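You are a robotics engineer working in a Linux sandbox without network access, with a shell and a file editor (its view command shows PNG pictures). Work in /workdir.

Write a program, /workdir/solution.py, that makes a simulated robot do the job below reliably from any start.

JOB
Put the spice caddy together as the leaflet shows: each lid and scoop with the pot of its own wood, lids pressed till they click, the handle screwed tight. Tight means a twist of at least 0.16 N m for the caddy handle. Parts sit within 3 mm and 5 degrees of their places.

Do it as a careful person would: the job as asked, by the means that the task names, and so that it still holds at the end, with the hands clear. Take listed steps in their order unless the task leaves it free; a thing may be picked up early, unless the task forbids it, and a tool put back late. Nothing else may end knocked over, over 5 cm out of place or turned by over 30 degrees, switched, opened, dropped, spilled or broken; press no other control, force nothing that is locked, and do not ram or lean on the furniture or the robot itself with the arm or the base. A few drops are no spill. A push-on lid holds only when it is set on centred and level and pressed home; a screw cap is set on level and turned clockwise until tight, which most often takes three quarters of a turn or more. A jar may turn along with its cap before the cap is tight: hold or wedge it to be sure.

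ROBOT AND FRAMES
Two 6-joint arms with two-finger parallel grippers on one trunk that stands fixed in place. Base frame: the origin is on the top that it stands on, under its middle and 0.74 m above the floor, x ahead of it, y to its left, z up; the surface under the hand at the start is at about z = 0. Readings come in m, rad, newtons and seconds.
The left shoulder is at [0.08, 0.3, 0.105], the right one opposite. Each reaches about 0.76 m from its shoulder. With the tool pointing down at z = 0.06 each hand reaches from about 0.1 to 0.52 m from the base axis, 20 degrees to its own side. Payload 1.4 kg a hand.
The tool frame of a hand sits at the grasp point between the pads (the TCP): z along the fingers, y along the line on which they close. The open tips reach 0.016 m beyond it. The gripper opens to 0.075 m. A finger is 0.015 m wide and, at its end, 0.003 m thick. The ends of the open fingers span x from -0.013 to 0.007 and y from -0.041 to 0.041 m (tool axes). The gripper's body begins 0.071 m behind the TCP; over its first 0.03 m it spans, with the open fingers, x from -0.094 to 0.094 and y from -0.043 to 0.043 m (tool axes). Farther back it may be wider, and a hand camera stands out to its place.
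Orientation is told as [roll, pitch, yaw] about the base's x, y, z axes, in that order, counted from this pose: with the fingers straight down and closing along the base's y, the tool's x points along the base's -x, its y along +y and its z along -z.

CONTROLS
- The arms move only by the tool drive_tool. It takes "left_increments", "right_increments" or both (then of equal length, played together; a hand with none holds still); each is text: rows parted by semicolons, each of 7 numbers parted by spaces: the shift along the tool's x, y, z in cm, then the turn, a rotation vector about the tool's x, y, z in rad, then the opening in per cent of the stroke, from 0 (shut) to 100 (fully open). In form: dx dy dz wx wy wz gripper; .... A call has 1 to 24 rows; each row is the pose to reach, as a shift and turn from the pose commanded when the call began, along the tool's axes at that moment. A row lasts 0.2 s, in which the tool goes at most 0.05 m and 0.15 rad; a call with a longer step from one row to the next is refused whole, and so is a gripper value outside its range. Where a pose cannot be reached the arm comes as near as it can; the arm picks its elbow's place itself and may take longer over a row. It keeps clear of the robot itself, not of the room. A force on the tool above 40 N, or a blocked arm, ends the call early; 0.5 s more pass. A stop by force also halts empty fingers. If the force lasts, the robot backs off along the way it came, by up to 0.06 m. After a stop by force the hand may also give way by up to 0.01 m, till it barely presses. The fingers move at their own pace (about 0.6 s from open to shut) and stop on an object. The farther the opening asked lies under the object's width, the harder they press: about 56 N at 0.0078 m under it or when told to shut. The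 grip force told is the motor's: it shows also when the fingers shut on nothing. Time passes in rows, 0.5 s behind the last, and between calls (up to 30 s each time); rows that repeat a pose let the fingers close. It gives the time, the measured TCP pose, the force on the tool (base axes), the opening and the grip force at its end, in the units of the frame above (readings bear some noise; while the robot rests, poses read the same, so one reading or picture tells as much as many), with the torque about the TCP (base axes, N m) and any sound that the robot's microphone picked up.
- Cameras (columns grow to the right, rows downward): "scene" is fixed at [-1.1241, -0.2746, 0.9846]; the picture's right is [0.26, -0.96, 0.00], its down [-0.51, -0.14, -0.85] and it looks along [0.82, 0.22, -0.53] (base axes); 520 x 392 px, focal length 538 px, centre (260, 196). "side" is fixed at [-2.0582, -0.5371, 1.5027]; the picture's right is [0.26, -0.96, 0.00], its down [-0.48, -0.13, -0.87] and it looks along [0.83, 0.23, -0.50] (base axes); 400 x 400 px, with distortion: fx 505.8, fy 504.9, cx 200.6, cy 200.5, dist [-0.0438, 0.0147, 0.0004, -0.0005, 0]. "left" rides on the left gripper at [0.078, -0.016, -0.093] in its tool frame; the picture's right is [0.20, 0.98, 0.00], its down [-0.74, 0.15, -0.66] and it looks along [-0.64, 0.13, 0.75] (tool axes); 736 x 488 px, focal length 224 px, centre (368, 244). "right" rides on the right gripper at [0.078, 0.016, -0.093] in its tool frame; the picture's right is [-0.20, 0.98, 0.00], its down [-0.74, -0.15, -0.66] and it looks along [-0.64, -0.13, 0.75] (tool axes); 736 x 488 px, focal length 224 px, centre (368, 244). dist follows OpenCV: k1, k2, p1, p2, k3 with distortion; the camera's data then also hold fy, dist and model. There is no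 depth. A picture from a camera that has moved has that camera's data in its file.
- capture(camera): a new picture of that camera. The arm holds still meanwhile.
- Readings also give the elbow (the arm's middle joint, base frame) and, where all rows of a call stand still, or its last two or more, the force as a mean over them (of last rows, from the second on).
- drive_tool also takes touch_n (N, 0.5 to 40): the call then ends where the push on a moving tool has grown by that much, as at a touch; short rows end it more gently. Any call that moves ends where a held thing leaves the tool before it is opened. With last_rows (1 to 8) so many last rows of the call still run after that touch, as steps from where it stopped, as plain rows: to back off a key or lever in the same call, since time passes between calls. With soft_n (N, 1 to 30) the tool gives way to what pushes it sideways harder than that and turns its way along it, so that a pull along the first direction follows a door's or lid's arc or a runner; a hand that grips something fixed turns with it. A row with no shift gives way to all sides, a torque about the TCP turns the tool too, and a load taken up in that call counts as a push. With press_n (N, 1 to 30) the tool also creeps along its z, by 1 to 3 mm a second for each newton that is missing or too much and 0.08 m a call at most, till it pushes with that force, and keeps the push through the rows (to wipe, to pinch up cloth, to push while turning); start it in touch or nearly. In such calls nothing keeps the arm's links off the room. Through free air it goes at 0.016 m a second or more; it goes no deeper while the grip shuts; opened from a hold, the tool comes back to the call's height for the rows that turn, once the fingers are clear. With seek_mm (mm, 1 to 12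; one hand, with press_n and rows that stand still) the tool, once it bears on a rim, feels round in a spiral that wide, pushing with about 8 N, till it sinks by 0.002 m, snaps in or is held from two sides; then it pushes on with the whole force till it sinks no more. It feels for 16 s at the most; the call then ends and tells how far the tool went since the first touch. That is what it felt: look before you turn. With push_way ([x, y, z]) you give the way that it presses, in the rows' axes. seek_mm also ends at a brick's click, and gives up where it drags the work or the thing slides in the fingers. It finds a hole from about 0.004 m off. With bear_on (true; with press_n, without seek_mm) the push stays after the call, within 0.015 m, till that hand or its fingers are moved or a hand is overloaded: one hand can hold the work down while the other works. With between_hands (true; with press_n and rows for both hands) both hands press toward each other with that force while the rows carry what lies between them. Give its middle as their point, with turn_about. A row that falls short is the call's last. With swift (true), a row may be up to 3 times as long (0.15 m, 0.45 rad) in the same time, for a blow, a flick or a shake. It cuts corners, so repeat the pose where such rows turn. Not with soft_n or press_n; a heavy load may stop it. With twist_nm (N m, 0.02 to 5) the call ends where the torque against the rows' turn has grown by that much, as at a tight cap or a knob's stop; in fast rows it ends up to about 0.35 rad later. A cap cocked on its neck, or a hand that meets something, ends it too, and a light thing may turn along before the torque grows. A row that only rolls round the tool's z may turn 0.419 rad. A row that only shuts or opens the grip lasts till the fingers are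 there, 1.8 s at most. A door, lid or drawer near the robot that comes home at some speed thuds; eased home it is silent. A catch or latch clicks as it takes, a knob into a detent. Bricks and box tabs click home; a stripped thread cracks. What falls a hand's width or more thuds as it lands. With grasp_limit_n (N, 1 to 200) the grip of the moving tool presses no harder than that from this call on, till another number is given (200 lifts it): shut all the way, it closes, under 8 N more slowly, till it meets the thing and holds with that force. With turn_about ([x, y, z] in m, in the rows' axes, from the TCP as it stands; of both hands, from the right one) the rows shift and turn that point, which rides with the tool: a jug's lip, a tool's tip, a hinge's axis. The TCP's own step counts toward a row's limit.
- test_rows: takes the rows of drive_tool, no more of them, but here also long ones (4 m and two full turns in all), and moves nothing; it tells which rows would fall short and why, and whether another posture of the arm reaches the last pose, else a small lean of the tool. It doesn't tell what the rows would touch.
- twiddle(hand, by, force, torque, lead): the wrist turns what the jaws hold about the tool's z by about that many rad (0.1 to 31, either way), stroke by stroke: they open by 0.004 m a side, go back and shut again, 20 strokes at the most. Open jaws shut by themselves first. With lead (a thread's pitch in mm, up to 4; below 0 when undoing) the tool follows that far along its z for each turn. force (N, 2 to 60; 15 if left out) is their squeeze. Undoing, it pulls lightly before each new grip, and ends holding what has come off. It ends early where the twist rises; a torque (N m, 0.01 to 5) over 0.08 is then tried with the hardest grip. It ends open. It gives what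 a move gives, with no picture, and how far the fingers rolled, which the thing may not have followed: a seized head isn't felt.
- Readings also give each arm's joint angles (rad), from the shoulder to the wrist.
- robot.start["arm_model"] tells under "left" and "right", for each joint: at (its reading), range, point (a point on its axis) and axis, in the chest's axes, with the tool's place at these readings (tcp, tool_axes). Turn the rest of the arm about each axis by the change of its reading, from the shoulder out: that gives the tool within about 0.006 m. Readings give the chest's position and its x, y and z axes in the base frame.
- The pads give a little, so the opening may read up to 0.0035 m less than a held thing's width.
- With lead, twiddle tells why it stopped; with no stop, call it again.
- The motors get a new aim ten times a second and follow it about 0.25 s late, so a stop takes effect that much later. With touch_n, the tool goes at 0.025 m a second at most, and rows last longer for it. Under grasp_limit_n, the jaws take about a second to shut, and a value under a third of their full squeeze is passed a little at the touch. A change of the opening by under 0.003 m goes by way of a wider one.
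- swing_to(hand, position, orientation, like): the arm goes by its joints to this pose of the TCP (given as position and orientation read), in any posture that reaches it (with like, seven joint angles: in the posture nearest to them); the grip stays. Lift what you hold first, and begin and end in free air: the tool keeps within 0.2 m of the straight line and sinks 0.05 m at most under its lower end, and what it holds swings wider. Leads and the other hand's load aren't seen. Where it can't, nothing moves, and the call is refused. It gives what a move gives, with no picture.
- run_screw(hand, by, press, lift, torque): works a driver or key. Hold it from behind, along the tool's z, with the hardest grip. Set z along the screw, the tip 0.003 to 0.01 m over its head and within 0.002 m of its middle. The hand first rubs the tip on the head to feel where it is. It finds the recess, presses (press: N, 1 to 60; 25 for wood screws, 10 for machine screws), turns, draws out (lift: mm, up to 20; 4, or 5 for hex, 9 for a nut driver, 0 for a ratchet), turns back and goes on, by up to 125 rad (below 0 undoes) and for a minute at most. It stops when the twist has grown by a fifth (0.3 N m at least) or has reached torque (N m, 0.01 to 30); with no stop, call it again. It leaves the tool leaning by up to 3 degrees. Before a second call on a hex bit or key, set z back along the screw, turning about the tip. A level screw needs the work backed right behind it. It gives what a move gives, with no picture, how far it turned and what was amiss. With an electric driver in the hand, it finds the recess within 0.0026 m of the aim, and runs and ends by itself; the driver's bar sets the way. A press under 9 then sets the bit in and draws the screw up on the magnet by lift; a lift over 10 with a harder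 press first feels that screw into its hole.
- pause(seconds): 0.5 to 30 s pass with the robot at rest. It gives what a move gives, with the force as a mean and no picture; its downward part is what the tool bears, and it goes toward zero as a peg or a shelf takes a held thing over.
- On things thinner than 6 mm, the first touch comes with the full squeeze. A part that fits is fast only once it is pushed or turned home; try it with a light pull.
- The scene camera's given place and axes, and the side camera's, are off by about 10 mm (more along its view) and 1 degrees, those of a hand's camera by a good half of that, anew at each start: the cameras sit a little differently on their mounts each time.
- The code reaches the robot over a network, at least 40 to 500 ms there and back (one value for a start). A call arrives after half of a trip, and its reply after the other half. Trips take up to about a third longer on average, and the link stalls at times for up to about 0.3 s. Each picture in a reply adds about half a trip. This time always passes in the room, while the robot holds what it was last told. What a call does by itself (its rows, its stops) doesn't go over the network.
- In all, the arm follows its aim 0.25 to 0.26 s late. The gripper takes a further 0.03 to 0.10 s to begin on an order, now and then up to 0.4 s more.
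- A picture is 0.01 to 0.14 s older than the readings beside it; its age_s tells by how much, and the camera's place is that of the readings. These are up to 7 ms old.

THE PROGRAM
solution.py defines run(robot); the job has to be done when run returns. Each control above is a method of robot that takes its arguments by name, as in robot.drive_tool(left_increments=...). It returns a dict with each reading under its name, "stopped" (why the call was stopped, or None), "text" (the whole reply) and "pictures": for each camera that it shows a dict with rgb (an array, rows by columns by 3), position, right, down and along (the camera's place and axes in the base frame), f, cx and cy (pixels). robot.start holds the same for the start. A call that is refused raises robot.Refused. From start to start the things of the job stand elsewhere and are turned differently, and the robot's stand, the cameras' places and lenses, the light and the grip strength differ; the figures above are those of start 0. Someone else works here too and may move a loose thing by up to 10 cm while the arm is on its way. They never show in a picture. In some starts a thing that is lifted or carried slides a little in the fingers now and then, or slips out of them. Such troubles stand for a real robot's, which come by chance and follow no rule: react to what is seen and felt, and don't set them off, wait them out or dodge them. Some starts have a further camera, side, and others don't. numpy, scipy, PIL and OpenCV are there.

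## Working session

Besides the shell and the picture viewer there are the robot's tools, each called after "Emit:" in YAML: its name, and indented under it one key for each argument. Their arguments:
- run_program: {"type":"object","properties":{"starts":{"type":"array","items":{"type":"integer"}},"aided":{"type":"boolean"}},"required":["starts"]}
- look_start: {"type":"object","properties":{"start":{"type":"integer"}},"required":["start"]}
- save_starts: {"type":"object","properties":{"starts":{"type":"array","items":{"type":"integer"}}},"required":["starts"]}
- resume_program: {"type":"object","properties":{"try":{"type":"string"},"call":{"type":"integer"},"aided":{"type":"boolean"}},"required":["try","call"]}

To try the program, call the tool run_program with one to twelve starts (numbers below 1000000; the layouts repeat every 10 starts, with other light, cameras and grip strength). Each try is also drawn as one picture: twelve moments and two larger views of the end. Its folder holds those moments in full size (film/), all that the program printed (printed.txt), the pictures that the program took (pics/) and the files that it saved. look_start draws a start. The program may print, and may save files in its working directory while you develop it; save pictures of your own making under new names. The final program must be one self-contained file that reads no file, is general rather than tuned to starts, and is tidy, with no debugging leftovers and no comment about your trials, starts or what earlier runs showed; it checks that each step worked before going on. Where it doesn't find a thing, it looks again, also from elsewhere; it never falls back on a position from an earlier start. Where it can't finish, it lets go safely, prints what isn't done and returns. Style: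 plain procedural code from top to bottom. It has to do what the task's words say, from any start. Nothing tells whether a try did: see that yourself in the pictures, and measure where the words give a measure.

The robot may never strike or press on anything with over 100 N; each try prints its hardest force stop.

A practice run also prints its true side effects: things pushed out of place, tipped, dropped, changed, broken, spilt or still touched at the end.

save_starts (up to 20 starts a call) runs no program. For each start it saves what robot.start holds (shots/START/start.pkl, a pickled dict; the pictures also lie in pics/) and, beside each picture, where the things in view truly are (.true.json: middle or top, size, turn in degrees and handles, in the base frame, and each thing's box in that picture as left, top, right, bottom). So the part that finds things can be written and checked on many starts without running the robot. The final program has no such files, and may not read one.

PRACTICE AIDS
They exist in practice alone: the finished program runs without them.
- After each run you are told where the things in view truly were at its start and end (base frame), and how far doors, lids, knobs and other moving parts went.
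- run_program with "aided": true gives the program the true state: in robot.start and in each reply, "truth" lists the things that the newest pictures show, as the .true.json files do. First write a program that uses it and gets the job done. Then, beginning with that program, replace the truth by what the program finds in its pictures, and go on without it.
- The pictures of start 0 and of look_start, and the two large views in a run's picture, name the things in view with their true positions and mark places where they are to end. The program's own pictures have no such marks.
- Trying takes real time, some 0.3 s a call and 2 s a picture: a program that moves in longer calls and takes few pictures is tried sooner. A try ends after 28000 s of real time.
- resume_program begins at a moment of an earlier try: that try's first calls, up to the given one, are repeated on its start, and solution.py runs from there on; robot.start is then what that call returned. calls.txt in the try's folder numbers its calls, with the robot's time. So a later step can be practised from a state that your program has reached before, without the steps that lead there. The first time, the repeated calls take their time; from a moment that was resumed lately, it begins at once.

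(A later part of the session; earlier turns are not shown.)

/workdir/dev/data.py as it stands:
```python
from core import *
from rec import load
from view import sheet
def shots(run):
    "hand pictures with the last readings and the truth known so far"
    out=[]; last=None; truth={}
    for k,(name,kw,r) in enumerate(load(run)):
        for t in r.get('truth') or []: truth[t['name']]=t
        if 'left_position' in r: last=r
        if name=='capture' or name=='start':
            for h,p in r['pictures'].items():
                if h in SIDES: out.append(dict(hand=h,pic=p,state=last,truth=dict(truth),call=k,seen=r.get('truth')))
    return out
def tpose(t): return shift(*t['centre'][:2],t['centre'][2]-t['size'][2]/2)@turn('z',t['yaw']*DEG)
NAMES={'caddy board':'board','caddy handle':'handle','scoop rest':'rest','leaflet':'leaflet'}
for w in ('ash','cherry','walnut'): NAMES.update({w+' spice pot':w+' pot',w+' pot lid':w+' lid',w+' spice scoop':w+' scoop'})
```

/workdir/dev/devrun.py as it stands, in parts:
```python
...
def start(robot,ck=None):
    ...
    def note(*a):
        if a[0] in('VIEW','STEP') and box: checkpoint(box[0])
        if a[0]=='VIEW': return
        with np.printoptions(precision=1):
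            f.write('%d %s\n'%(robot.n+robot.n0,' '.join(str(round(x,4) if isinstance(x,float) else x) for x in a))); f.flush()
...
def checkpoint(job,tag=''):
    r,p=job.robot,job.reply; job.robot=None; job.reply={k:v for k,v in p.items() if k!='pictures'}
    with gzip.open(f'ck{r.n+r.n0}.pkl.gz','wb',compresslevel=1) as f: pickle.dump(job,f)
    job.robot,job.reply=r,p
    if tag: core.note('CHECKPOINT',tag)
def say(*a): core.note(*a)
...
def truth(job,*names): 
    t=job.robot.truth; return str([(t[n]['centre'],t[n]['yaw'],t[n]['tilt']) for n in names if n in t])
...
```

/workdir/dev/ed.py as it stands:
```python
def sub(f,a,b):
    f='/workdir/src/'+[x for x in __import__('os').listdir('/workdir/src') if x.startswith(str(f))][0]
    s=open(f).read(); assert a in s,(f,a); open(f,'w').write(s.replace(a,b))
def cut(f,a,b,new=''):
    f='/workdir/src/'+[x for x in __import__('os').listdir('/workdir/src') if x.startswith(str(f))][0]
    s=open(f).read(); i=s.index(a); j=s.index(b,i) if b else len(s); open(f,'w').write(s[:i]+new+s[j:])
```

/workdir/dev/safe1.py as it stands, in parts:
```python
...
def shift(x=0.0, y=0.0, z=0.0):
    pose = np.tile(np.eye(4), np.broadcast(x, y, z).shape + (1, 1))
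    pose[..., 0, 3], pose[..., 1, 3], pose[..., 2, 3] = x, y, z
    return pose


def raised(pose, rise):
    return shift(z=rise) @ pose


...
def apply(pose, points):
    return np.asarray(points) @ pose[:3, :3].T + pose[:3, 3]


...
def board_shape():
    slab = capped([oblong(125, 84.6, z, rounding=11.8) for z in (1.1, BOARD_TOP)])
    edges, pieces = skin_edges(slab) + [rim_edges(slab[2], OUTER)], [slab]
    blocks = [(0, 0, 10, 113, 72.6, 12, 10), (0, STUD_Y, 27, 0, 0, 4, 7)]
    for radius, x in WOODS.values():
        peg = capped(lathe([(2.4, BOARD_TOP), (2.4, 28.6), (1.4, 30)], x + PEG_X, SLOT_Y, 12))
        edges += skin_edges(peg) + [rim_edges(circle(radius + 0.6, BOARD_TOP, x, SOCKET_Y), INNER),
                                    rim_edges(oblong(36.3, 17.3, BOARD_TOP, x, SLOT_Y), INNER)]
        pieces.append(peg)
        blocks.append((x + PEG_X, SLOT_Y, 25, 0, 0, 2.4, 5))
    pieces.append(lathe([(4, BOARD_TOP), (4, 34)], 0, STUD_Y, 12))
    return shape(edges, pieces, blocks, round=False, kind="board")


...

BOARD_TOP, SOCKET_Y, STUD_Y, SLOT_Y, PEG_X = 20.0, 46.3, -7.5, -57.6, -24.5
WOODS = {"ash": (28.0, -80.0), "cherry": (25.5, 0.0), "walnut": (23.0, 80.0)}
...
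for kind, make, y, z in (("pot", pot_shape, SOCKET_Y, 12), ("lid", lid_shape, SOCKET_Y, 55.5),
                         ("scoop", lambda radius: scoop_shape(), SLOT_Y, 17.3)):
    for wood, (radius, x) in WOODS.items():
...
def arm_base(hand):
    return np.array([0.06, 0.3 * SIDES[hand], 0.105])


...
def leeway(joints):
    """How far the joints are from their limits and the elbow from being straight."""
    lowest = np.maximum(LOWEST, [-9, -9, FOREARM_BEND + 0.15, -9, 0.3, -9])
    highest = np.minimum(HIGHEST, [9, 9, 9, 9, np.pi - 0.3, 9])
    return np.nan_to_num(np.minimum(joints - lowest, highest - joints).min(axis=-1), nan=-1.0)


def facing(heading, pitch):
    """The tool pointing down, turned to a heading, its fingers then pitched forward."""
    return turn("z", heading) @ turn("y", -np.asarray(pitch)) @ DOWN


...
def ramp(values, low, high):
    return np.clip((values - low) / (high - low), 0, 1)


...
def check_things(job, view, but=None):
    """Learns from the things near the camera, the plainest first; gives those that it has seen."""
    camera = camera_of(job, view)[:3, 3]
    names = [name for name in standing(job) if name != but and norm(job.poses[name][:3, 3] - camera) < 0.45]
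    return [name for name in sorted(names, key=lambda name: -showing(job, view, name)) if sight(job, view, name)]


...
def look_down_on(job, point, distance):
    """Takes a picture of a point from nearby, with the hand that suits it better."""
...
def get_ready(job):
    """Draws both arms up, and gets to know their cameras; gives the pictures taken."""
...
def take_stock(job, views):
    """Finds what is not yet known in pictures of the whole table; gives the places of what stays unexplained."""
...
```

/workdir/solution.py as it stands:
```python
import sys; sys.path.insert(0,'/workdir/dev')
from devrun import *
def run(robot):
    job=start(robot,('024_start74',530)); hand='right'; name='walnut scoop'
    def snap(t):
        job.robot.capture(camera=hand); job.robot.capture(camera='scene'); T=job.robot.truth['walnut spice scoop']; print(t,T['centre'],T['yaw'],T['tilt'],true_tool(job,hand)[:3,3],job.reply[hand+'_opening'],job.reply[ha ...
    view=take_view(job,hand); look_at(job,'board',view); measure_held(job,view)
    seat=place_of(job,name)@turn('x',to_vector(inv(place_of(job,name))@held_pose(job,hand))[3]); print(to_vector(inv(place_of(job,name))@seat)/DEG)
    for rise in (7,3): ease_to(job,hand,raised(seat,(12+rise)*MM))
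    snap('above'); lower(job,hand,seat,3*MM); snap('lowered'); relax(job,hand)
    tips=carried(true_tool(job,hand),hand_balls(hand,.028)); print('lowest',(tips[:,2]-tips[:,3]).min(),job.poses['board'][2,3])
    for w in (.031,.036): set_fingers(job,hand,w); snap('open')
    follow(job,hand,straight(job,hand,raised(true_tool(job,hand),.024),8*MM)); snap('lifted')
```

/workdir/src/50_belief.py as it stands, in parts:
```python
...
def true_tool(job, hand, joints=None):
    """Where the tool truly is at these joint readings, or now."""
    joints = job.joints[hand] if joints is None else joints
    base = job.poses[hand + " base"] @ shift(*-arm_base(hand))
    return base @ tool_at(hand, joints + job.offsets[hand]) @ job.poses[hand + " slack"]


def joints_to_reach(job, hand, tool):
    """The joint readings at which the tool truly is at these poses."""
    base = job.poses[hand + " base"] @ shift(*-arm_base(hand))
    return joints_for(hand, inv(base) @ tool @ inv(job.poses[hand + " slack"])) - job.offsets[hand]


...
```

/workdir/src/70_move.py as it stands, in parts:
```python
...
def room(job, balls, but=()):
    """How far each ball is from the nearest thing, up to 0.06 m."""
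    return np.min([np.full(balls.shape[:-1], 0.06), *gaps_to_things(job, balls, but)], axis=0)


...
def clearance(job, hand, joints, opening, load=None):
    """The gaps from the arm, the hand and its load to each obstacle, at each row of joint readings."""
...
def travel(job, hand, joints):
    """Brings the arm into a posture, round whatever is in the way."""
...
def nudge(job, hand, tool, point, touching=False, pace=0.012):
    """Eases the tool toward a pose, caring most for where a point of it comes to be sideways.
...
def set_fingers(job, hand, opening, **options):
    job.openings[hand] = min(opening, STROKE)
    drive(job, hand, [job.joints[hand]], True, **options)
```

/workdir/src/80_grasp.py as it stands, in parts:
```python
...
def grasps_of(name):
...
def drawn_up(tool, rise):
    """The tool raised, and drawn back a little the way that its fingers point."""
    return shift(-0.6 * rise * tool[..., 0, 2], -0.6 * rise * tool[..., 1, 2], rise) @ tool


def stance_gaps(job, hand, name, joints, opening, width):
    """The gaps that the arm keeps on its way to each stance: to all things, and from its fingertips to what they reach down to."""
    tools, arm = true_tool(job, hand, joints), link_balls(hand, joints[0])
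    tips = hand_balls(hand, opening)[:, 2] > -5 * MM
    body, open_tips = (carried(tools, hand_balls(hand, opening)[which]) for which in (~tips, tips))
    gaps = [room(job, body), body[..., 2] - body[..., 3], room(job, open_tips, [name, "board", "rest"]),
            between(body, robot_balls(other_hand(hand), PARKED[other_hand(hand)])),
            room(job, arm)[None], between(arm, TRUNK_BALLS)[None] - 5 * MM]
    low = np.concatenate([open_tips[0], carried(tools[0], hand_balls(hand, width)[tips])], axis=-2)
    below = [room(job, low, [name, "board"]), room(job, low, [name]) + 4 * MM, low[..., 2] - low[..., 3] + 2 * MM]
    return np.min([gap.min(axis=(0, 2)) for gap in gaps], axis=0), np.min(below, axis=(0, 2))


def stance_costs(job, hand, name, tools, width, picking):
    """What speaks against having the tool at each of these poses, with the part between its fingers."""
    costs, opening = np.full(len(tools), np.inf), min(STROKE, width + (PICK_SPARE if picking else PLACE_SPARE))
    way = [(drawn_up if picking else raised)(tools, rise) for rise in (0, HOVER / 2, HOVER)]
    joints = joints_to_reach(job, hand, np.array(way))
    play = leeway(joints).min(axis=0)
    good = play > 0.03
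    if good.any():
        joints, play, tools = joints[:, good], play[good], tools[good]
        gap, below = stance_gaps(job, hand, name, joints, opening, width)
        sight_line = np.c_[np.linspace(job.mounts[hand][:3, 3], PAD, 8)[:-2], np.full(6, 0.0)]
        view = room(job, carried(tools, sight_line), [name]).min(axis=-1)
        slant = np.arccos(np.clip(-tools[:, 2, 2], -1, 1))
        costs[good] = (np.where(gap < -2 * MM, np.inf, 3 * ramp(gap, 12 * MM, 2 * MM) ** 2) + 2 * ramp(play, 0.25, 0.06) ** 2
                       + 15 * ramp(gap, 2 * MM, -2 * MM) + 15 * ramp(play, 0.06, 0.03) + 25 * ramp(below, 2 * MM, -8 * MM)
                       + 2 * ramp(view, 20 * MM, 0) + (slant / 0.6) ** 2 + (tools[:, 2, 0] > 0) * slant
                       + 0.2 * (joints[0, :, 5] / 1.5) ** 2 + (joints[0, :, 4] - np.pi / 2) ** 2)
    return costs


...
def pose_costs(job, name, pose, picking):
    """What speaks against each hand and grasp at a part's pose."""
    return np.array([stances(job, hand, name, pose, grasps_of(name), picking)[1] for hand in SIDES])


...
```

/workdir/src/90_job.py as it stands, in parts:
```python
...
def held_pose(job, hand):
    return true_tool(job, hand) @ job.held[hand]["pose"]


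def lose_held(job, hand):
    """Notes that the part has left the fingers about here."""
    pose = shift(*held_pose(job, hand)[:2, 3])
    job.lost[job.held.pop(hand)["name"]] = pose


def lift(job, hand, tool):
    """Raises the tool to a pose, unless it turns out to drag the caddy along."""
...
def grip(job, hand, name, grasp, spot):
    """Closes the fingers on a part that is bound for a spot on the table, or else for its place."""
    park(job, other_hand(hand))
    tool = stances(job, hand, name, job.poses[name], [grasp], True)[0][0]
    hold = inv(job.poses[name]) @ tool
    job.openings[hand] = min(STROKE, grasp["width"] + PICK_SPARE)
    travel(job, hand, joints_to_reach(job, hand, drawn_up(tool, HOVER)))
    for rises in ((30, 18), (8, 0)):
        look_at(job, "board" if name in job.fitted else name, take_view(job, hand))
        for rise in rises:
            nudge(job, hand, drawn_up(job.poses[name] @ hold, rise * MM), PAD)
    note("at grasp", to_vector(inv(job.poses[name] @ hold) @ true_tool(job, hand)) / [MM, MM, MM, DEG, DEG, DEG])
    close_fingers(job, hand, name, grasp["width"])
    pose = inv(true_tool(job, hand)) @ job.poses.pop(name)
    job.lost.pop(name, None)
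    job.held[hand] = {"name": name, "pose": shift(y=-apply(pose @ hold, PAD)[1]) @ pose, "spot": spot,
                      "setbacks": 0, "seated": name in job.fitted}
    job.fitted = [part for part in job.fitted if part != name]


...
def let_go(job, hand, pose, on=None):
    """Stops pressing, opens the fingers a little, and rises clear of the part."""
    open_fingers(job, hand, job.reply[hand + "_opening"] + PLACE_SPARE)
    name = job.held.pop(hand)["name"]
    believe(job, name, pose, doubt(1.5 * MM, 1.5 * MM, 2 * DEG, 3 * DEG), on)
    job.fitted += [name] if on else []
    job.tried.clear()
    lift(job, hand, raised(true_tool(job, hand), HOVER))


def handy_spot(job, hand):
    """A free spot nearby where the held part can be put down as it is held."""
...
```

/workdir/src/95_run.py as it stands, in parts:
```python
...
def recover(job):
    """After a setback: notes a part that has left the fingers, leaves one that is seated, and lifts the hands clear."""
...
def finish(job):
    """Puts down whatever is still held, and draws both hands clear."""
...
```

View /workdir/pics/m0.png

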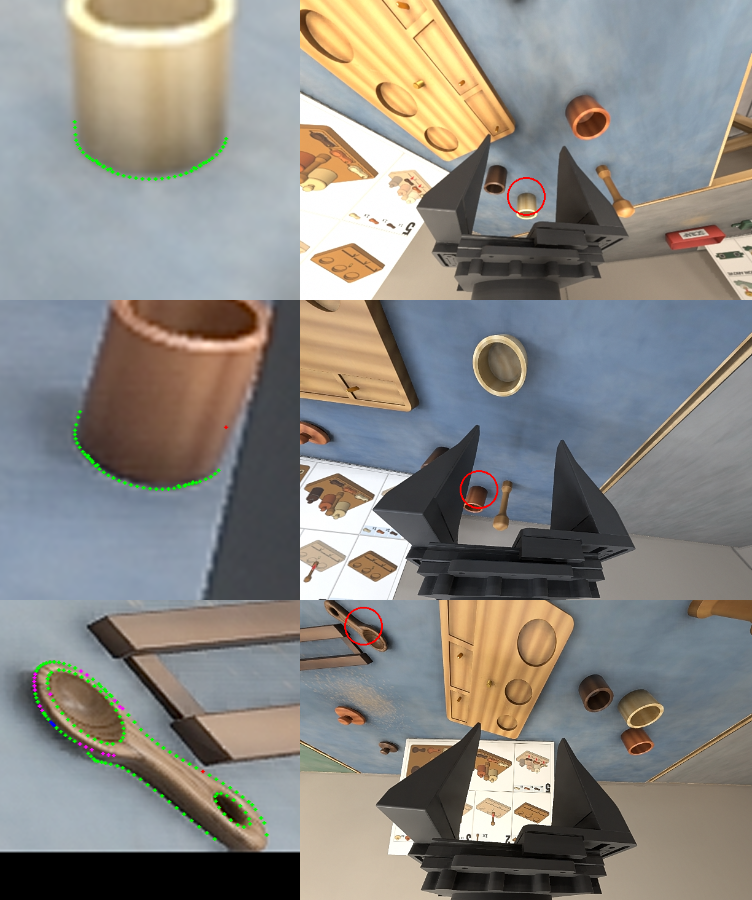

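```bash
cd /workdir/dev; export OMP_NUM_THREADS=1; cp -r ../src src_bak2; cat > e.py <<'E'
from ed import *
# board blocks with the slots
sub(25,'''    blocks = [(0, 0, 10, 113, 72.6, 12, 10), (0, STUD_Y, 27, 0, 0, 4, 7)]
''','''    blocks = [(0, 0, SLOT_FLOOR / 2, 113, 72.6, 12, SLOT_FLOOR / 2), (0, 22.1, 10, 125, 62.5, 0, 10), (0, -79.7, 10, 120, 4.9, 0, 10),
              *[(x, SLOT_Y, 10, 3.7, 17.3, 0, 10) for x in (-120, -40, 40, 120)], (0, STUD_Y, 27, 0, 0, 4, 7)]
''')
sub(25,'BOARD_TOP, SOCKET_Y, STUD_Y, SLOT_Y, PEG_X = 20.0, 46.3,','BOARD_TOP, SLOT_FLOOR, SOCKET_Y, STUD_Y, SLOT_Y, PEG_X = 20.0, 17.3, 46.3,')
sub(25,'SLOT_Y, 17.3)):','SLOT_Y, SLOT_FLOOR)):')
sub(80,'''    below = [room(job, low, [name, "board"]), room(job, low, [name]) + 4 * MM, low[..., 2] - low[..., 3] + 2 * MM]
    return np.min([gap.min(axis=(0, 2)) for gap in gaps], axis=0), np.min(below, axis=(0, 2))''',
'''    below = np.minimum(room(job, low, [name]), low[..., 2] - low[..., 3])
    return np.min([gap.min(axis=(0, 2)) for gap in gaps], axis=0), below.min(axis=-1)''')
sub(80,'25 * ramp(below, 2 * MM, -8 * MM)','16 * ramp(below, 3 * MM, -7 * MM)')
sub(90,'''    """Stops pressing, opens the fingers a little, and rises clear of the part."""
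    open_fingers''','''    """Stops pressing, opens the fingers a little, and rises clear of the part without brushing it."""
    tool = true_tool(job, hand)
    way = UP - tool[2, 1] * tool[:3, 1]
    open_fingers''')
sub(90,'''    lift(job, hand, raised(true_tool(job, hand), HOVER))


def handy''','''    lift(job, hand, shift(*HOVER * way) @ tool)


def handy''')
sub(90,'''    note("at grasp"''','''    for _ in range(2):
        if norm((true_tool(job, hand) - job.poses[name] @ hold)[:3, 3]) > 2 * MM:
            nudge(job, hand, job.poses[name] @ hold, PAD)
    note("at grasp"''')
E
python e.py; python plan0.py 20 21 22 23 24 25 26 27 28 29 | sed 's/hhan.*asco/asco/'
cat > drops.py <<'E'
"dev: drop parts on purpose and take pictures of them"
from devrun import *
from data import NAMES
BACK={v:k for k,v in NAMES.items()}
def drops(robot,ck=None,names=None):
    job=start(robot,ck); rng=np.random.default_rng(int(abs(robot.start['pictures']['left']['rgb'].sum()))%1000 if not ck else ck[1])
    if not ck: take_stock(job,get_ready(job))
    for name in names or [n for n in list(PLACES)[::-1]]:
        if name not in job.poses: continue
        try:
            job.tried.clear(); c=pose_costs(job,name,job.poses[name],True); h,i=np.unravel_index(np.argmin(c),c.shape); hand=list(SIDES)[h]
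            grip(job,hand,name,grasps_of(name)[i],None); lift(job,hand,drawn_up(true_tool(job,hand),HOVER))
            for k in range(200):
                onb=rng.random()<(.7 if 'scoop' in name else .25)
                p=apply(job.poses['board'],[rng.uniform(-.1,.1),rng.uniform(-.07,.03),0]) if onb else np.r_[rng.uniform(.2,.45),rng.uniform(-.15,.4),0]
                b=np.arctan2(*(p-arm_base(hand))[1::-1]); tool=shift(p[0],p[1],rng.uniform(.07,.17))@facing(b+rng.uniform(-1,1),rng.uniform(0,.6)); q=joints_to_reach(job,hand,tool)
                if leeway(q)>.08 and clearance(job,hand,q[None],STROKE,job.held[hand]).min()>.02: break
            travel(job,hand,q); at=held_pose(job,hand)[:3,3]; set_fingers(job,hand,min(STROKE,job.reply[hand+'_opening']+.015)); lose_held(job,hand); job.robot.pause(seconds=2)
            recover(job); job.robot.capture(camera='scene'); T=job.robot.truth[BACK[name]]; job.lost[name]=shift(*T['centre'][:2])
            say('DROP',name,at*1e3,'->',T['centre'],T['yaw'],T['tilt'])
            if T['centre'][2]>-.01:
                for d in (.28,.2):
                    v=look_down_on(job,np.r_[(at[:2] if d>.25 else T['centre'][:2]),0],d); check_things(job,v); checkpoint(job); say('SHOT',name)
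        except Setback as e:
            say('SETBACK',e)
            try: recover(job)
            except Setback: pass
            if job.held: finish(job)
E
printf "import sys; sys.path.insert(0,'/workdir/dev')\nfrom drops import drops\ndef run(robot): drops(robot)\n" > ../solution.py
```

```text
20 asco:L0b(1.4) csco:R10(5.1)@14,12L-10b(1.6) wsco:L10b(5.4) 30
21 asco:L30b(4.0) csco:R0(4.7)@18,4L-10b(1.6) wsco:L0(3.9)@6,48L0b(0.7) 24
22 asco:R-20b(5.7)@18,-11L10b(0.8) csco:R0(7.6)@18,-7L-10(4.6) wsco:R38b(10.5) 24
23 asco:L10(6.5)@26,36L-20(3.3) csco:R0(10.5)@30,0L0b(7.2) wsco:L10b(1.1) 28
24 asco:R0(4.4)@14,4L-10(1.2) csco:L-10b(2.0) wsco:R30(2.9) 15
25 asco:R0b(4.5)@14,-7L10b(1.0) csco:L-10b(2.3) wsco:L20b(2.2) 12
26 asco:R10b(5.8) csco:R-10(4.2) wsco:L0b(0.8) 5
27 asco:R10b(4.9)@14,12L0b(1.0) csco:L-20(3.4) wsco:R20b(1.6) 10
28 asco:L10b(1.5) csco:R0b(5.9)@18,8L-10b(2.2) wsco:L10b(1.6) 11
29 asco:R0(4.0)@34,0L0b(1.0) csco:R0b(5.8)@14,-7L-10b(2.2) wsco:L0b(2.2) 20
```

Emit:
run_program:
  starts: [81,82,84,85,86,89]
  aided: true

```text
start 81: the program ran to its end; ended at 483 s after 214 calls; force stops 0; side effects: none; picture: runs/026_start81/film.png
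truly, at the start (base frame, m): caddy board middle [0.357, 0.199, 0.017], turned -91.0 degrees; ash spice pot middle [0.333, 0.426, 0.025], turned 156.0 degrees; ash spice scoop middle [0.17, -0.025, 0.007], turned -119.0 degrees; cherry spice pot middle [0.16, 0.487, 0.025], turned -161.0 degrees; cherry spice scoop middle [0.285, -0.256, 0.007], turned 140.0 degrees; walnut spice pot middle [0.215, 0.631, 0.025], turned 115.0 degrees; walnut spice scoop middle [0.223, 0.132, 0.007], turned 122.0 degrees; ash pot lid middle [0.564, -0.063, 0.016], turned -101.0 degrees; cherry pot lid middle [0.384, 0.013, 0.016], turned 116.0 degrees; walnut pot lid middle [0.488, -0.27, 0.016], turned -142.0 degrees; caddy handle middle [0.385, 0.544, 0.056], turned -165.0 degrees; leaflet middle [0.571, 0.304, 0.133], turned -92.0 degrees; oiled scoop middle [0.341, -0.543, 0.024], turned 0.0 degrees; scoop rest middle [0.266, -0.08, 0.007], turned -90.0 degrees; oiled scoop middle [0.341, -0.634, 0.024], turned 0.0 degrees; oiled scoop rest middle [0.336, -0.635, 0.007], turned -90.0 degrees
truly, at the end (base frame, m): caddy board middle [0.357, 0.199, 0.017], turned -91.0 degrees; ash spice pot middle [0.313, 0.472, 0.025], turned 151.0 degrees; ash spice scoop middle [0.248, 0.14, 0.012], turned -45.0 degrees; cherry spice pot middle [0.507, 0.038, 0.026], turned 66.0 degrees; cherry spice scoop middle [0.218, -0.051, 0.007], turned -113.0 degrees; walnut spice pot middle [0.389, 0.405, 0.023], turned 178.0 degrees; walnut spice scoop middle [0.305, 0.113, 0.026], turned 137.0 degrees; ash pot lid middle [0.192, 0.068, 0.016], turned -88.0 degrees; cherry pot lid middle [0.32, 0.133, 0.043], turned 145.0 degrees; walnut pot lid middle [0.281, -0.046, 0.03], turned -102.0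 degrees; caddy handle middle [0.262, 0.043, 0.056], turned 158.0 degrees; scoop rest middle [0.266, -0.08, 0.007], turned -90.0 degrees; oiled spoon middle [0.158, -0.531, 0.02], turned 0.0 degrees; oiled scoop middle [0.341, -0.543, 0.024], turned 0.0 degrees; oiled spoon middle [0.158, -0.6, 0.02], turned 0.0 degrees; oiled spoon rest middle [0.162, -0.635, 0.007], turned -90.0 degrees

start 82: the program ran to its end; ended at 466 s after 206 calls; force stops 0; side effects: none; picture: runs/026_start82/film.png
truly, at the start (base frame, m): caddy board middle [0.253, 0.122, 0.017], turned 153.0 degrees; ash spice pot middle [0.352, 0.512, 0.025], turned -99.0 degrees; ash spice scoop middle [0.185, -0.263, 0.007], turned 20.0 degrees; cherry spice pot middle [0.316, 0.341, 0.025], turned 3.0 degrees; cherry spice scoop middle [0.175, -0.204, 0.007], turned -178.0 degrees; walnut spice pot middle [0.452, 0.354, 0.025], turned -175.0 degrees; walnut spice scoop middle [0.492, -0.306, 0.007], turned -71.0 degrees; ash pot lid middle [0.348, -0.342, 0.016], turned 21.0 degrees; cherry pot lid middle [0.454, -0.044, 0.016], turned -133.0 degrees; walnut pot lid middle [0.447, -0.171, 0.016], turned 19.0 degrees; caddy handle middle [0.262, 0.48, 0.056], turned 7.0 degrees; scoop rest middle [0.293, -0.158, 0.007], turned -115.0 degrees; leaflet middle [0.611, 0.113, 0.133], turned -89.0 degrees; oiled scoop middle [0.341, -0.643, 0.024], turned 0.0 degrees; oiled spoon middle [0.158, -0.631, 0.02], turned 0.0 degrees
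truly, at the end (base frame, m): caddy board middle [0.253, 0.122, 0.017], turned 153.0 degrees; ash spice pot middle [0.319, -0.251, 0.025], turned -36.0 degrees; ash spice scoop middle [0.194, -0.263, 0.007], turned 17.0 degrees; cherry spice pot middle [0.327, 0.269, 0.026], turned -24.0 degrees; cherry spice scoop middle [0.301, 0.071, 0.041], turned -174.0 degrees; walnut spice pot middle [0.507, 0.431, 0.025], turned -173.0 degrees; walnut spice scoop middle [0.279, 0.084, 0.027], turned -19.0 degrees; ash pot lid middle [0.43, -0.13, 0.016], turned 11.0 degrees; cherry pot lid middle [0.318, 0.107, 0.043], turned -79.0 degrees; walnut pot lid middle [0.357, -0.156, 0.016], turned -53.0 degrees; caddy handle middle [0.194, 0.18, 0.035], turned -126.0 degrees; scoop rest middle [0.293, -0.158, 0.007], turned -115.0 degrees; oiled spoon middle [0.158, -0.631, 0.02], turned 0.0 degrees; oiled scoop middle [0.341, -0.643, 0.024], turned 0.0 degrees; oiled spoon middle [0.158, -0.7, 0.02], turned 0.0 degrees; oiled spoon rest middle [0.162, -0.735, 0.007], turned -90.0 degrees

start 84: the program ran to its end; ended at 413 s after 226 calls; force stops 0; side effects: none; picture: runs/026_start84/film.png
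truly, at the start (base frame, m): caddy board middle [0.378, 0.251, 0.017], turned -88.0 degrees; ash spice pot middle [0.379, 0.466, 0.025], turned 27.0 degrees; ash spice scoop middle [0.455, -0.253, 0.007], turned 118.0 degrees; cherry spice pot middle [0.529, 0.523, 0.025], turned -146.0 degrees; cherry spice scoop middle [0.213, 0.116, 0.007], turned 179.0 degrees; walnut spice pot middle [0.216, 0.24, 0.025], turned -170.0 degrees; walnut spice scoop middle [0.359, -0.176, 0.007], turned -99.0 degrees; ash pot lid middle [0.44, -0.147, 0.016], turned 146.0 degrees; cherry pot lid middle [0.424, 0.003, 0.016], turned -40.0 degrees; walnut pot lid middle [0.075, -0.082, 0.016], turned -30.0 degrees; caddy handle middle [0.254, 0.432, 0.056], turned 166.0 degrees; oiled scoop middle [0.341, -0.543, 0.024], turned 0.0 degrees; scoop rest middle [0.266, -0.08, 0.007], turned -90.0 degrees; oiled spoon middle [0.158, -0.531, 0.02], turned 0.0 degrees; oiled scoop middle [0.341, -0.634, 0.024], turned 0.0 degrees; oiled scoop rest middle [0.336, -0.635, 0.007], turned -90.0 degrees
truly, at the end (base frame, m): caddy board middle [0.378, 0.251, 0.017], turned -88.0 degrees; ash spice pot middle [0.465, 0.029, 0.028], turned 43.0 degrees; ash spice scoop middle [0.209, 0.027, 0.007], turned -81.0 degrees; cherry spice pot middle [0.322, -0.164, 0.026], turned 26.0 degrees; cherry spice scoop middle [0.342, -0.061, 0.007], turned 48.0 degrees; walnut spice pot middle [0.286, 0.096, 0.023], turned 27.0 degrees; walnut spice scoop middle [0.244, 0.154, 0.007], turned -123.0 degrees; ash pot lid middle [0.259, -0.015, 0.03], turned 105.0 degrees; cherry pot lid middle [0.386, 0.32, 0.036], turned -78.0 degrees; walnut pot lid middle [0.358, 0.356, 0.036], turned 81.0 degrees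; caddy handle middle [0.283, 0.05, 0.015], turned 55.0 degrees; scoop rest middle [0.266, -0.08, 0.007], turned -90.0 degrees; oiled spoon middle [0.158, -0.531, 0.02], turned 0.0 degrees; oiled scoop middle [0.341, -0.543, 0.024], turned 0.0 degrees; oiled spoon middle [0.158, -0.6, 0.02], turned 0.0 degrees; oiled spoon rest middle [0.162, -0.635, 0.007], turned -90.0 degrees

start 85: the program ran to its end; ended at 496 s after 227 calls; force stops 0; side effects: none; picture: runs/026_start85/film.png
truly, at the start (base frame, m): caddy board middle [0.383, 0.206, 0.017], turned 102.0 degrees; ash spice pot middle [0.283, 0.549, 0.025], turned 169.0 degrees; ash spice scoop middle [0.416, -0.243, 0.007], turned -36.0 degrees; cherry spice pot middle [0.217, 0.422, 0.025], turned 103.0 degrees; cherry spice scoop middle [0.277, 0.016, 0.007], turned -167.0 degrees; walnut spice pot middle [0.506, 0.478, 0.025], turned -23.0 degrees; walnut spice scoop middle [0.197, -0.221, 0.007], turned 80.0 degrees; ash pot lid middle [0.162, -0.012, 0.016], turned -130.0 degrees; cherry pot lid middle [0.431, 0.002, 0.016], turned 93.0 degrees; walnut pot lid middle [0.423, -0.099, 0.016], turned 11.0 degrees; caddy handle middle [0.228, 0.314, 0.056], turned 77.0 degrees; scoop rest middle [0.321, -0.111, 0.007], turned -89.0 degrees; oiled scoop middle [0.341, -0.543, 0.024], turned 0.0 degrees; oiled spoon middle [0.158, -0.531, 0.02], turned 0.0 degrees; oiled scoop middle [0.341, -0.634, 0.024], turned 0.0 degrees; oiled scoop rest middle [0.336, -0.635, 0.007], turned -90.0 degrees
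truly, at the end (base frame, m): caddy board middle [0.383, 0.206, 0.017], turned 102.0 degrees; ash spice pot middle [0.479, 0.305, 0.028], turned 108.0 degrees; ash spice scoop middle [0.359, 0.032, 0.007], turned 127.0 degrees; cherry spice pot middle [0.356, 0.112, 0.044], turned -112.0 degrees; cherry spice scoop middle [0.328, 0.011, 0.007], turned 159.0 degrees; walnut spice pot middle [0.487, 0.189, 0.037], turned 27.0 degrees; walnut spice scoop middle [0.322, 0.04, 0.007], turned 140.0 degrees; ash pot lid middle [0.371, -0.113, 0.02], turned 175.0 degrees; cherry pot lid middle [0.41, -0.042, 0.018], turned -163.0 degrees; walnut pot lid middle [0.288, 0.133, 0.016], turned 67.0 degrees; caddy handle middle [0.289, 0.577, 0.015], turned -48.0 degrees; oiled spoon middle [0.158, -0.531, 0.02], turned 0.0 degrees; oiled scoop middle [0.341, -0.543, 0.024], turned 0.0 degrees; oiled spoon middle [0.158, -0.6, 0.02], turned 0.0 degrees; scoop rest middle [0.32, -0.111, 0.007], turned -89.0 degrees; oiled spoon rest middle [0.162, -0.635, 0.007], turned -90.0 degrees

start 86: the program ran to its end; ended at 429 s after 211 calls; force stops 0; side effects: none; picture: runs/026_start86/film.png
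truly, at the start (base frame, m): caddy board middle [0.266, 0.211, 0.017], turned -21.0 degrees; ash spice pot middle [0.307, 0.491, 0.025], turned 151.0 degrees; ash spice scoop middle [0.12, -0.046, 0.007], turned -8.0 degrees; cherry spice pot middle [0.398, 0.544, 0.025], turned -101.0 degrees; cherry spice scoop middle [0.142, -0.127, 0.007], turned -164.0 degrees; walnut spice pot middle [0.277, 0.393, 0.025], turned -106.0 degrees; walnut spice scoop middle [0.195, 0.023, 0.007], turned 48.0 degrees; ash pot lid middle [0.335, -0.315, 0.016], turned -18.0 degrees; cherry pot lid middle [0.358, -0.152, 0.016], turned -47.0 degrees; walnut pot lid middle [0.475, -0.152, 0.016], turned 1.0 degrees; caddy handle middle [0.164, 0.492, 0.056], turned -53.0 degrees; leaflet middle [0.531, 0.139, 0.133], turned -89.0 degrees; scoop rest middle [0.226, -0.11, 0.007], turned -85.0 degrees; oiled scoop middle [0.291, -0.593, 0.024], turned 0.0 degrees; oiled spoon middle [0.108, -0.581, 0.02], turned 0.0 degrees; oiled scoop middle [0.291, -0.684, 0.024], turned 0.0 degrees
truly, at the end (base frame, m): caddy board middle [0.266, 0.211, 0.017], turned -21.0 degrees; ash spice pot middle [0.396, 0.084, 0.025], turned 138.0 degrees; ash spice scoop middle [0.236, 0.009, 0.007], turned 4.0 degrees; cherry spice pot middle [0.193, 0.367, 0.026], turned -73.0 degrees; cherry spice scoop middle [0.283, -0.116, 0.007], turned -135.0 degrees; walnut spice pot middle [0.414, 0.395, 0.023], turned -95.0 degrees; walnut spice scoop middle [0.302, 0.001, 0.007], turned -4.0 degrees; ash pot lid middle [0.357, 0.007, 0.022], turned -48.0 degrees; cherry pot lid middle [0.323, -0.04, 0.018], turned -31.0 degrees; walnut pot lid middle [0.19, 0.067, 0.017], turned -97.0 degrees; caddy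 handle middle [0.164, 0.492, 0.056], turned -53.0 degrees; scoop rest middle [0.226, -0.11, 0.007], turned -85.0 degrees; oiled scoop middle [0.291, -0.593, 0.024], turned 0.0 degrees; oiled spoon middle [0.108, -0.581, 0.02], turned 0.0 degrees; oiled scoop middle [0.291, -0.684, 0.024], turned 0.0 degrees; oiled scoop rest middle [0.286, -0.685, 0.007], turned -90.0 degrees

start 89: the program ran to its end; ended at 391 s after 215 calls; force stops 0; side effects: none; picture: runs/026_start89/film.png
truly, at the start (base frame, m): caddy board middle [0.239, 0.179, 0.017], turned 94.0 degrees; ash spice pot middle [0.221, 0.443, 0.025], turned 81.0 degrees; ash spice scoop middle [0.423, -0.329, 0.007], turned -162.0 degrees; cherry spice pot middle [0.548, 0.397, 0.025], turned -94.0 degrees; cherry spice scoop middle [0.312, -0.328, 0.007], turned 12.0 degrees; walnut spice pot middle [0.419, 0.33, 0.025], turned -78.0 degrees; walnut spice scoop middle [0.186, -0.15, 0.007], turned 18.0 degrees; ash pot lid middle [0.156, -0.033, 0.016], turned 167.0 degrees; cherry pot lid middle [0.414, 0.082, 0.016], turned 12.0 degrees; walnut pot lid middle [0.337, -0.129, 0.016], turned 95.0 degrees; caddy handle middle [0.492, 0.473, 0.056], turned 19.0 degrees; scoop rest middle [0.266, -0.18, 0.007], turned -90.0 degrees; oiled scoop middle [0.341, -0.643, 0.024], turned 0.0 degrees; oiled spoon middle [0.158, -0.631, 0.02], turned 0.0 degrees; leaflet middle [0.6, 0.079, 0.133], turned -92.0 degrees
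truly, at the end (base frame, m): caddy board middle [0.239, 0.179, 0.017], turned 94.0 degrees; ash spice pot middle [0.274, 0.089, 0.05], turned 26.0 degrees; ash spice scoop middle [0.211, 0.106, 0.024], turned -149.0 degrees; cherry spice pot middle [0.198, 0.02, 0.026], turned -91.0 degrees; cherry spice scoop middle [0.294, 0.123, 0.026], turned 108.0 degrees; walnut spice pot middle [0.465, 0.183, 0.023], turned -93.0 degrees; walnut spice scoop middle [0.345, -0.035, 0.007], turned 4.0 degrees; ash pot lid middle [0.205, 0.08, 0.041], turned -158.0 degrees; cherry pot lid middle [0.378, -0.131, 0.022], turned 21.0 degrees; walnut pot lid middle [0.416, -0.124, 0.016], turned 102.0 degrees; caddy handle middle [0.248, 0.393, 0.056], turned 2.0 degrees; leaflet middle [0.6, 0.079, 0.133], turned -92.0 degrees
```

```bash
cd /workdir/runs; grep -h "DROP\|SETBACK" 026*/notes.txt | sed 's/  */ /g' | cut -c1-100
```

```text
41 DROP walnut scoop [307.6 122.6 96.2] -> [0.305, 0.114, 0.026] 138.0 6
62 DROP cherry scoop [200.5 -55.4 73. ] -> [0.218, -0.051, 0.007] -113.0 0
83 DROP ash scoop [273.8 97.9 64.3] -> [0.259, 0.121, 0.007] -98.0 0
103 DROP walnut lid [283.5 -47.9 44.2] -> [0.281, -0.046, 0.03] -102.0 0
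123 DROP cherry lid [310.7 129.1 62.6] -> [0.32, 0.133, 0.043] 145.0 27
146 DROP ash lid [224. 88.1 97.8] -> [0.192, 0.068, 0.016] -88.0 0
167 DROP walnut pot [378.3 316.6 77.7] -> [0.389, 0.405, 0.023] 178.0 90
186 DROP cherry pot [438.5 70.6 114.9] -> [0.507, 0.038, 0.026] 66.0 90
192 SETBACK the ash pot is not where it was
210 DROP handle [261.8 44.8 58.1] -> [0.262, 0.043, 0.056] 158.0 0
41 DROP walnut scoop [275.9 84.6 95.1] -> [0.28, 0.085, 0.027] -19.0 0
61 DROP cherry scoop [292.6 78.8 59.4] -> [0.301, 0.078, 0.041] -122.0 2
75 SETBACK the right arm was stopped: stopped in row 1 (right hand): the held thing left the tool; t
92 DROP walnut lid [ 276.9 -151.4 137.8] -> [0.357, -0.156, 0.016] -53.0 0
111 DROP cherry lid [298.7 116.2 55.2] -> [0.318, 0.107, 0.043] -79.0 27
133 DROP ash lid [ 399.3 -122.5 76.7] -> [0.43, -0.13, 0.016] 11.0 0
140 SETBACK the walnut pot is not where it was
157 DROP cherry pot [308.3 170.3 89. ] -> [0.327, 0.269, 0.026] -24.0 90
179 DROP ash pot [ 297.4 -152.8 74.7] -> [0.319, -0.251, 0.025] -36.0 180
202 DROP handle [245.1 134.5 63.6] -> [0.194, 0.18, 0.035] -126.0 88
41 DROP walnut scoop [243. 136.7 65.1] -> [0.244, 0.154, 0.007] -123.0 0
61 DROP cherry scoop [343.9 -65.2 99.4] -> [0.342, -0.061, 0.007] 48.0 0
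80 DROP ash scoop [213.1 9.6 133.1] -> [0.21, 0.028, 0.007] -82.0 0
103 DROP walnut lid [369.8 360.8 85. ] -> [0.358, 0.356, 0.036] 81.0 0
123 DROP cherry lid [373.1 265.2 77.2] -> [0.386, 0.32, 0.036] -78.0 180
143 DROP ash lid [244.4 -38.5 109.5] -> [0.259, -0.014, 0.03] 106.0 0
162 DROP walnut pot [265. 134.8 114.4] -> [0.286, 0.096, 0.023] 26.0 90
183 DROP cherry pot [420.6 -3.3 101.7] -> [0.322, -0.164, 0.026] 26.0 90
204 DROP ash pot [410.4 85.8 61.8] -> [0.465, 0.029, 0.028] 43.0 90
222 DROP handle [305.7 15.5 63. ] -> [0.283, 0.05, 0.015] 55.0 88
41 DROP walnut scoop [306.3 46.5 87.8] -> [0.323, 0.035, 0.007] 129.0 0
62 DROP cherry scoop [311.3 -1.1 83.7] -> [0.331, 0.005, 0.014] 166.0 133
82 DROP ash scoop [412.3 -1.7 56.2] -> [0.359, 0.031, 0.007] 130.0 0
102 DROP walnut lid [279.9 93.8 73. ] -> [0.288, 0.133, 0.016] 67.0 0
123 DROP cherry lid [336.4 -15.8 118.4] -> [0.41, -0.042, 0.018] -163.0 129
145 DROP ash lid [ 369.9 -110.3 140.5] -> [0.371, -0.113, 0.02] 175.0 10
166 DROP walnut pot [441.3 147.6 60.9] -> [0.487, 0.189, 0.037] 23.0 116
185 DROP cherry pot [381.2 187.3 94.6] -> [0.356, 0.112, 0.044] -112.0 159
205 DROP ash pot [452.2 267.5 67.5] -> [0.473, 0.324, 0.027] -72.0 90
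223 DROP handle [336.7 357.9 54.9] -> [0.289, 0.577, 0.015] -48.0 88
39 DROP walnut scoop [298.8 6.3 131.9] -> [0.305, 0.01, 0.007] 15.0 0
59 DROP cherry scoop [ 263.1 -160.9 57.8] -> [0.289, -0.106, 0.007] -136.0 0
76 SETBACK the left arm was stopped: stopped in row 7 (left hand): the held thing left the tool; the
98 DROP walnut lid [267.3 147. 85.3] -> [0.19, 0.067, 0.017] -97.0 125
118 DROP cherry lid [305.1 -85.5 89. ] -> [0.35, -0.022, 0.018] -145.0 129
138 DROP ash lid [273.6 70.5 114.6] -> [0.357, 0.007, 0.022] -48.0 21
159 DROP walnut pot [311.7 401.1 62.7] -> [0.414, 0.395, 0.023] -95.0 90
179 DROP cherry pot [251.4 389. 33.8] -> [0.193, 0.367, 0.026] -73.0 90
203 DROP ash pot [378.9 80.8 64.9] -> [0.396, 0.084, 0.025] 138.0 0
210 SETBACK the handle is not where it was
41 DROP walnut scoop [340.9 -32.7 86.4] -> [0.345, -0.035, 0.007] 4.0 0
61 DROP cherry scoop [277.6 116.8 61.9] -> [0.292, 0.122, 0.026] 110.0 4
81 DROP ash scoop [209.4 91. 50.6] -> [0.218, 0.092, 0.027] -119.0 6
87 SETBACK the walnut lid is not where it was
106 DROP cherry lid [ 330. -105.1 114.6] -> [0.378, -0.131, 0.022] 21.0 27
126 DROP ash lid [210.3 74.3 93.4] -> [0.205, 0.08, 0.041] -158.0 15
146 DROP walnut pot [382.6 185.4 74.6] -> [0.465, 0.183, 0.023] -93.0 90
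168 DROP cherry pot [262. 22.2 123. ] -> [0.198, 0.02, 0.026] -91.0 90
190 DROP ash pot [267.3 89.2 82. ] -> [0.274, 0.089, 0.05] 26.0 13
209 DROP handle [239.6 392.5 35.8] -> [0.248, 0.393, 0.056] 2.0 0
```

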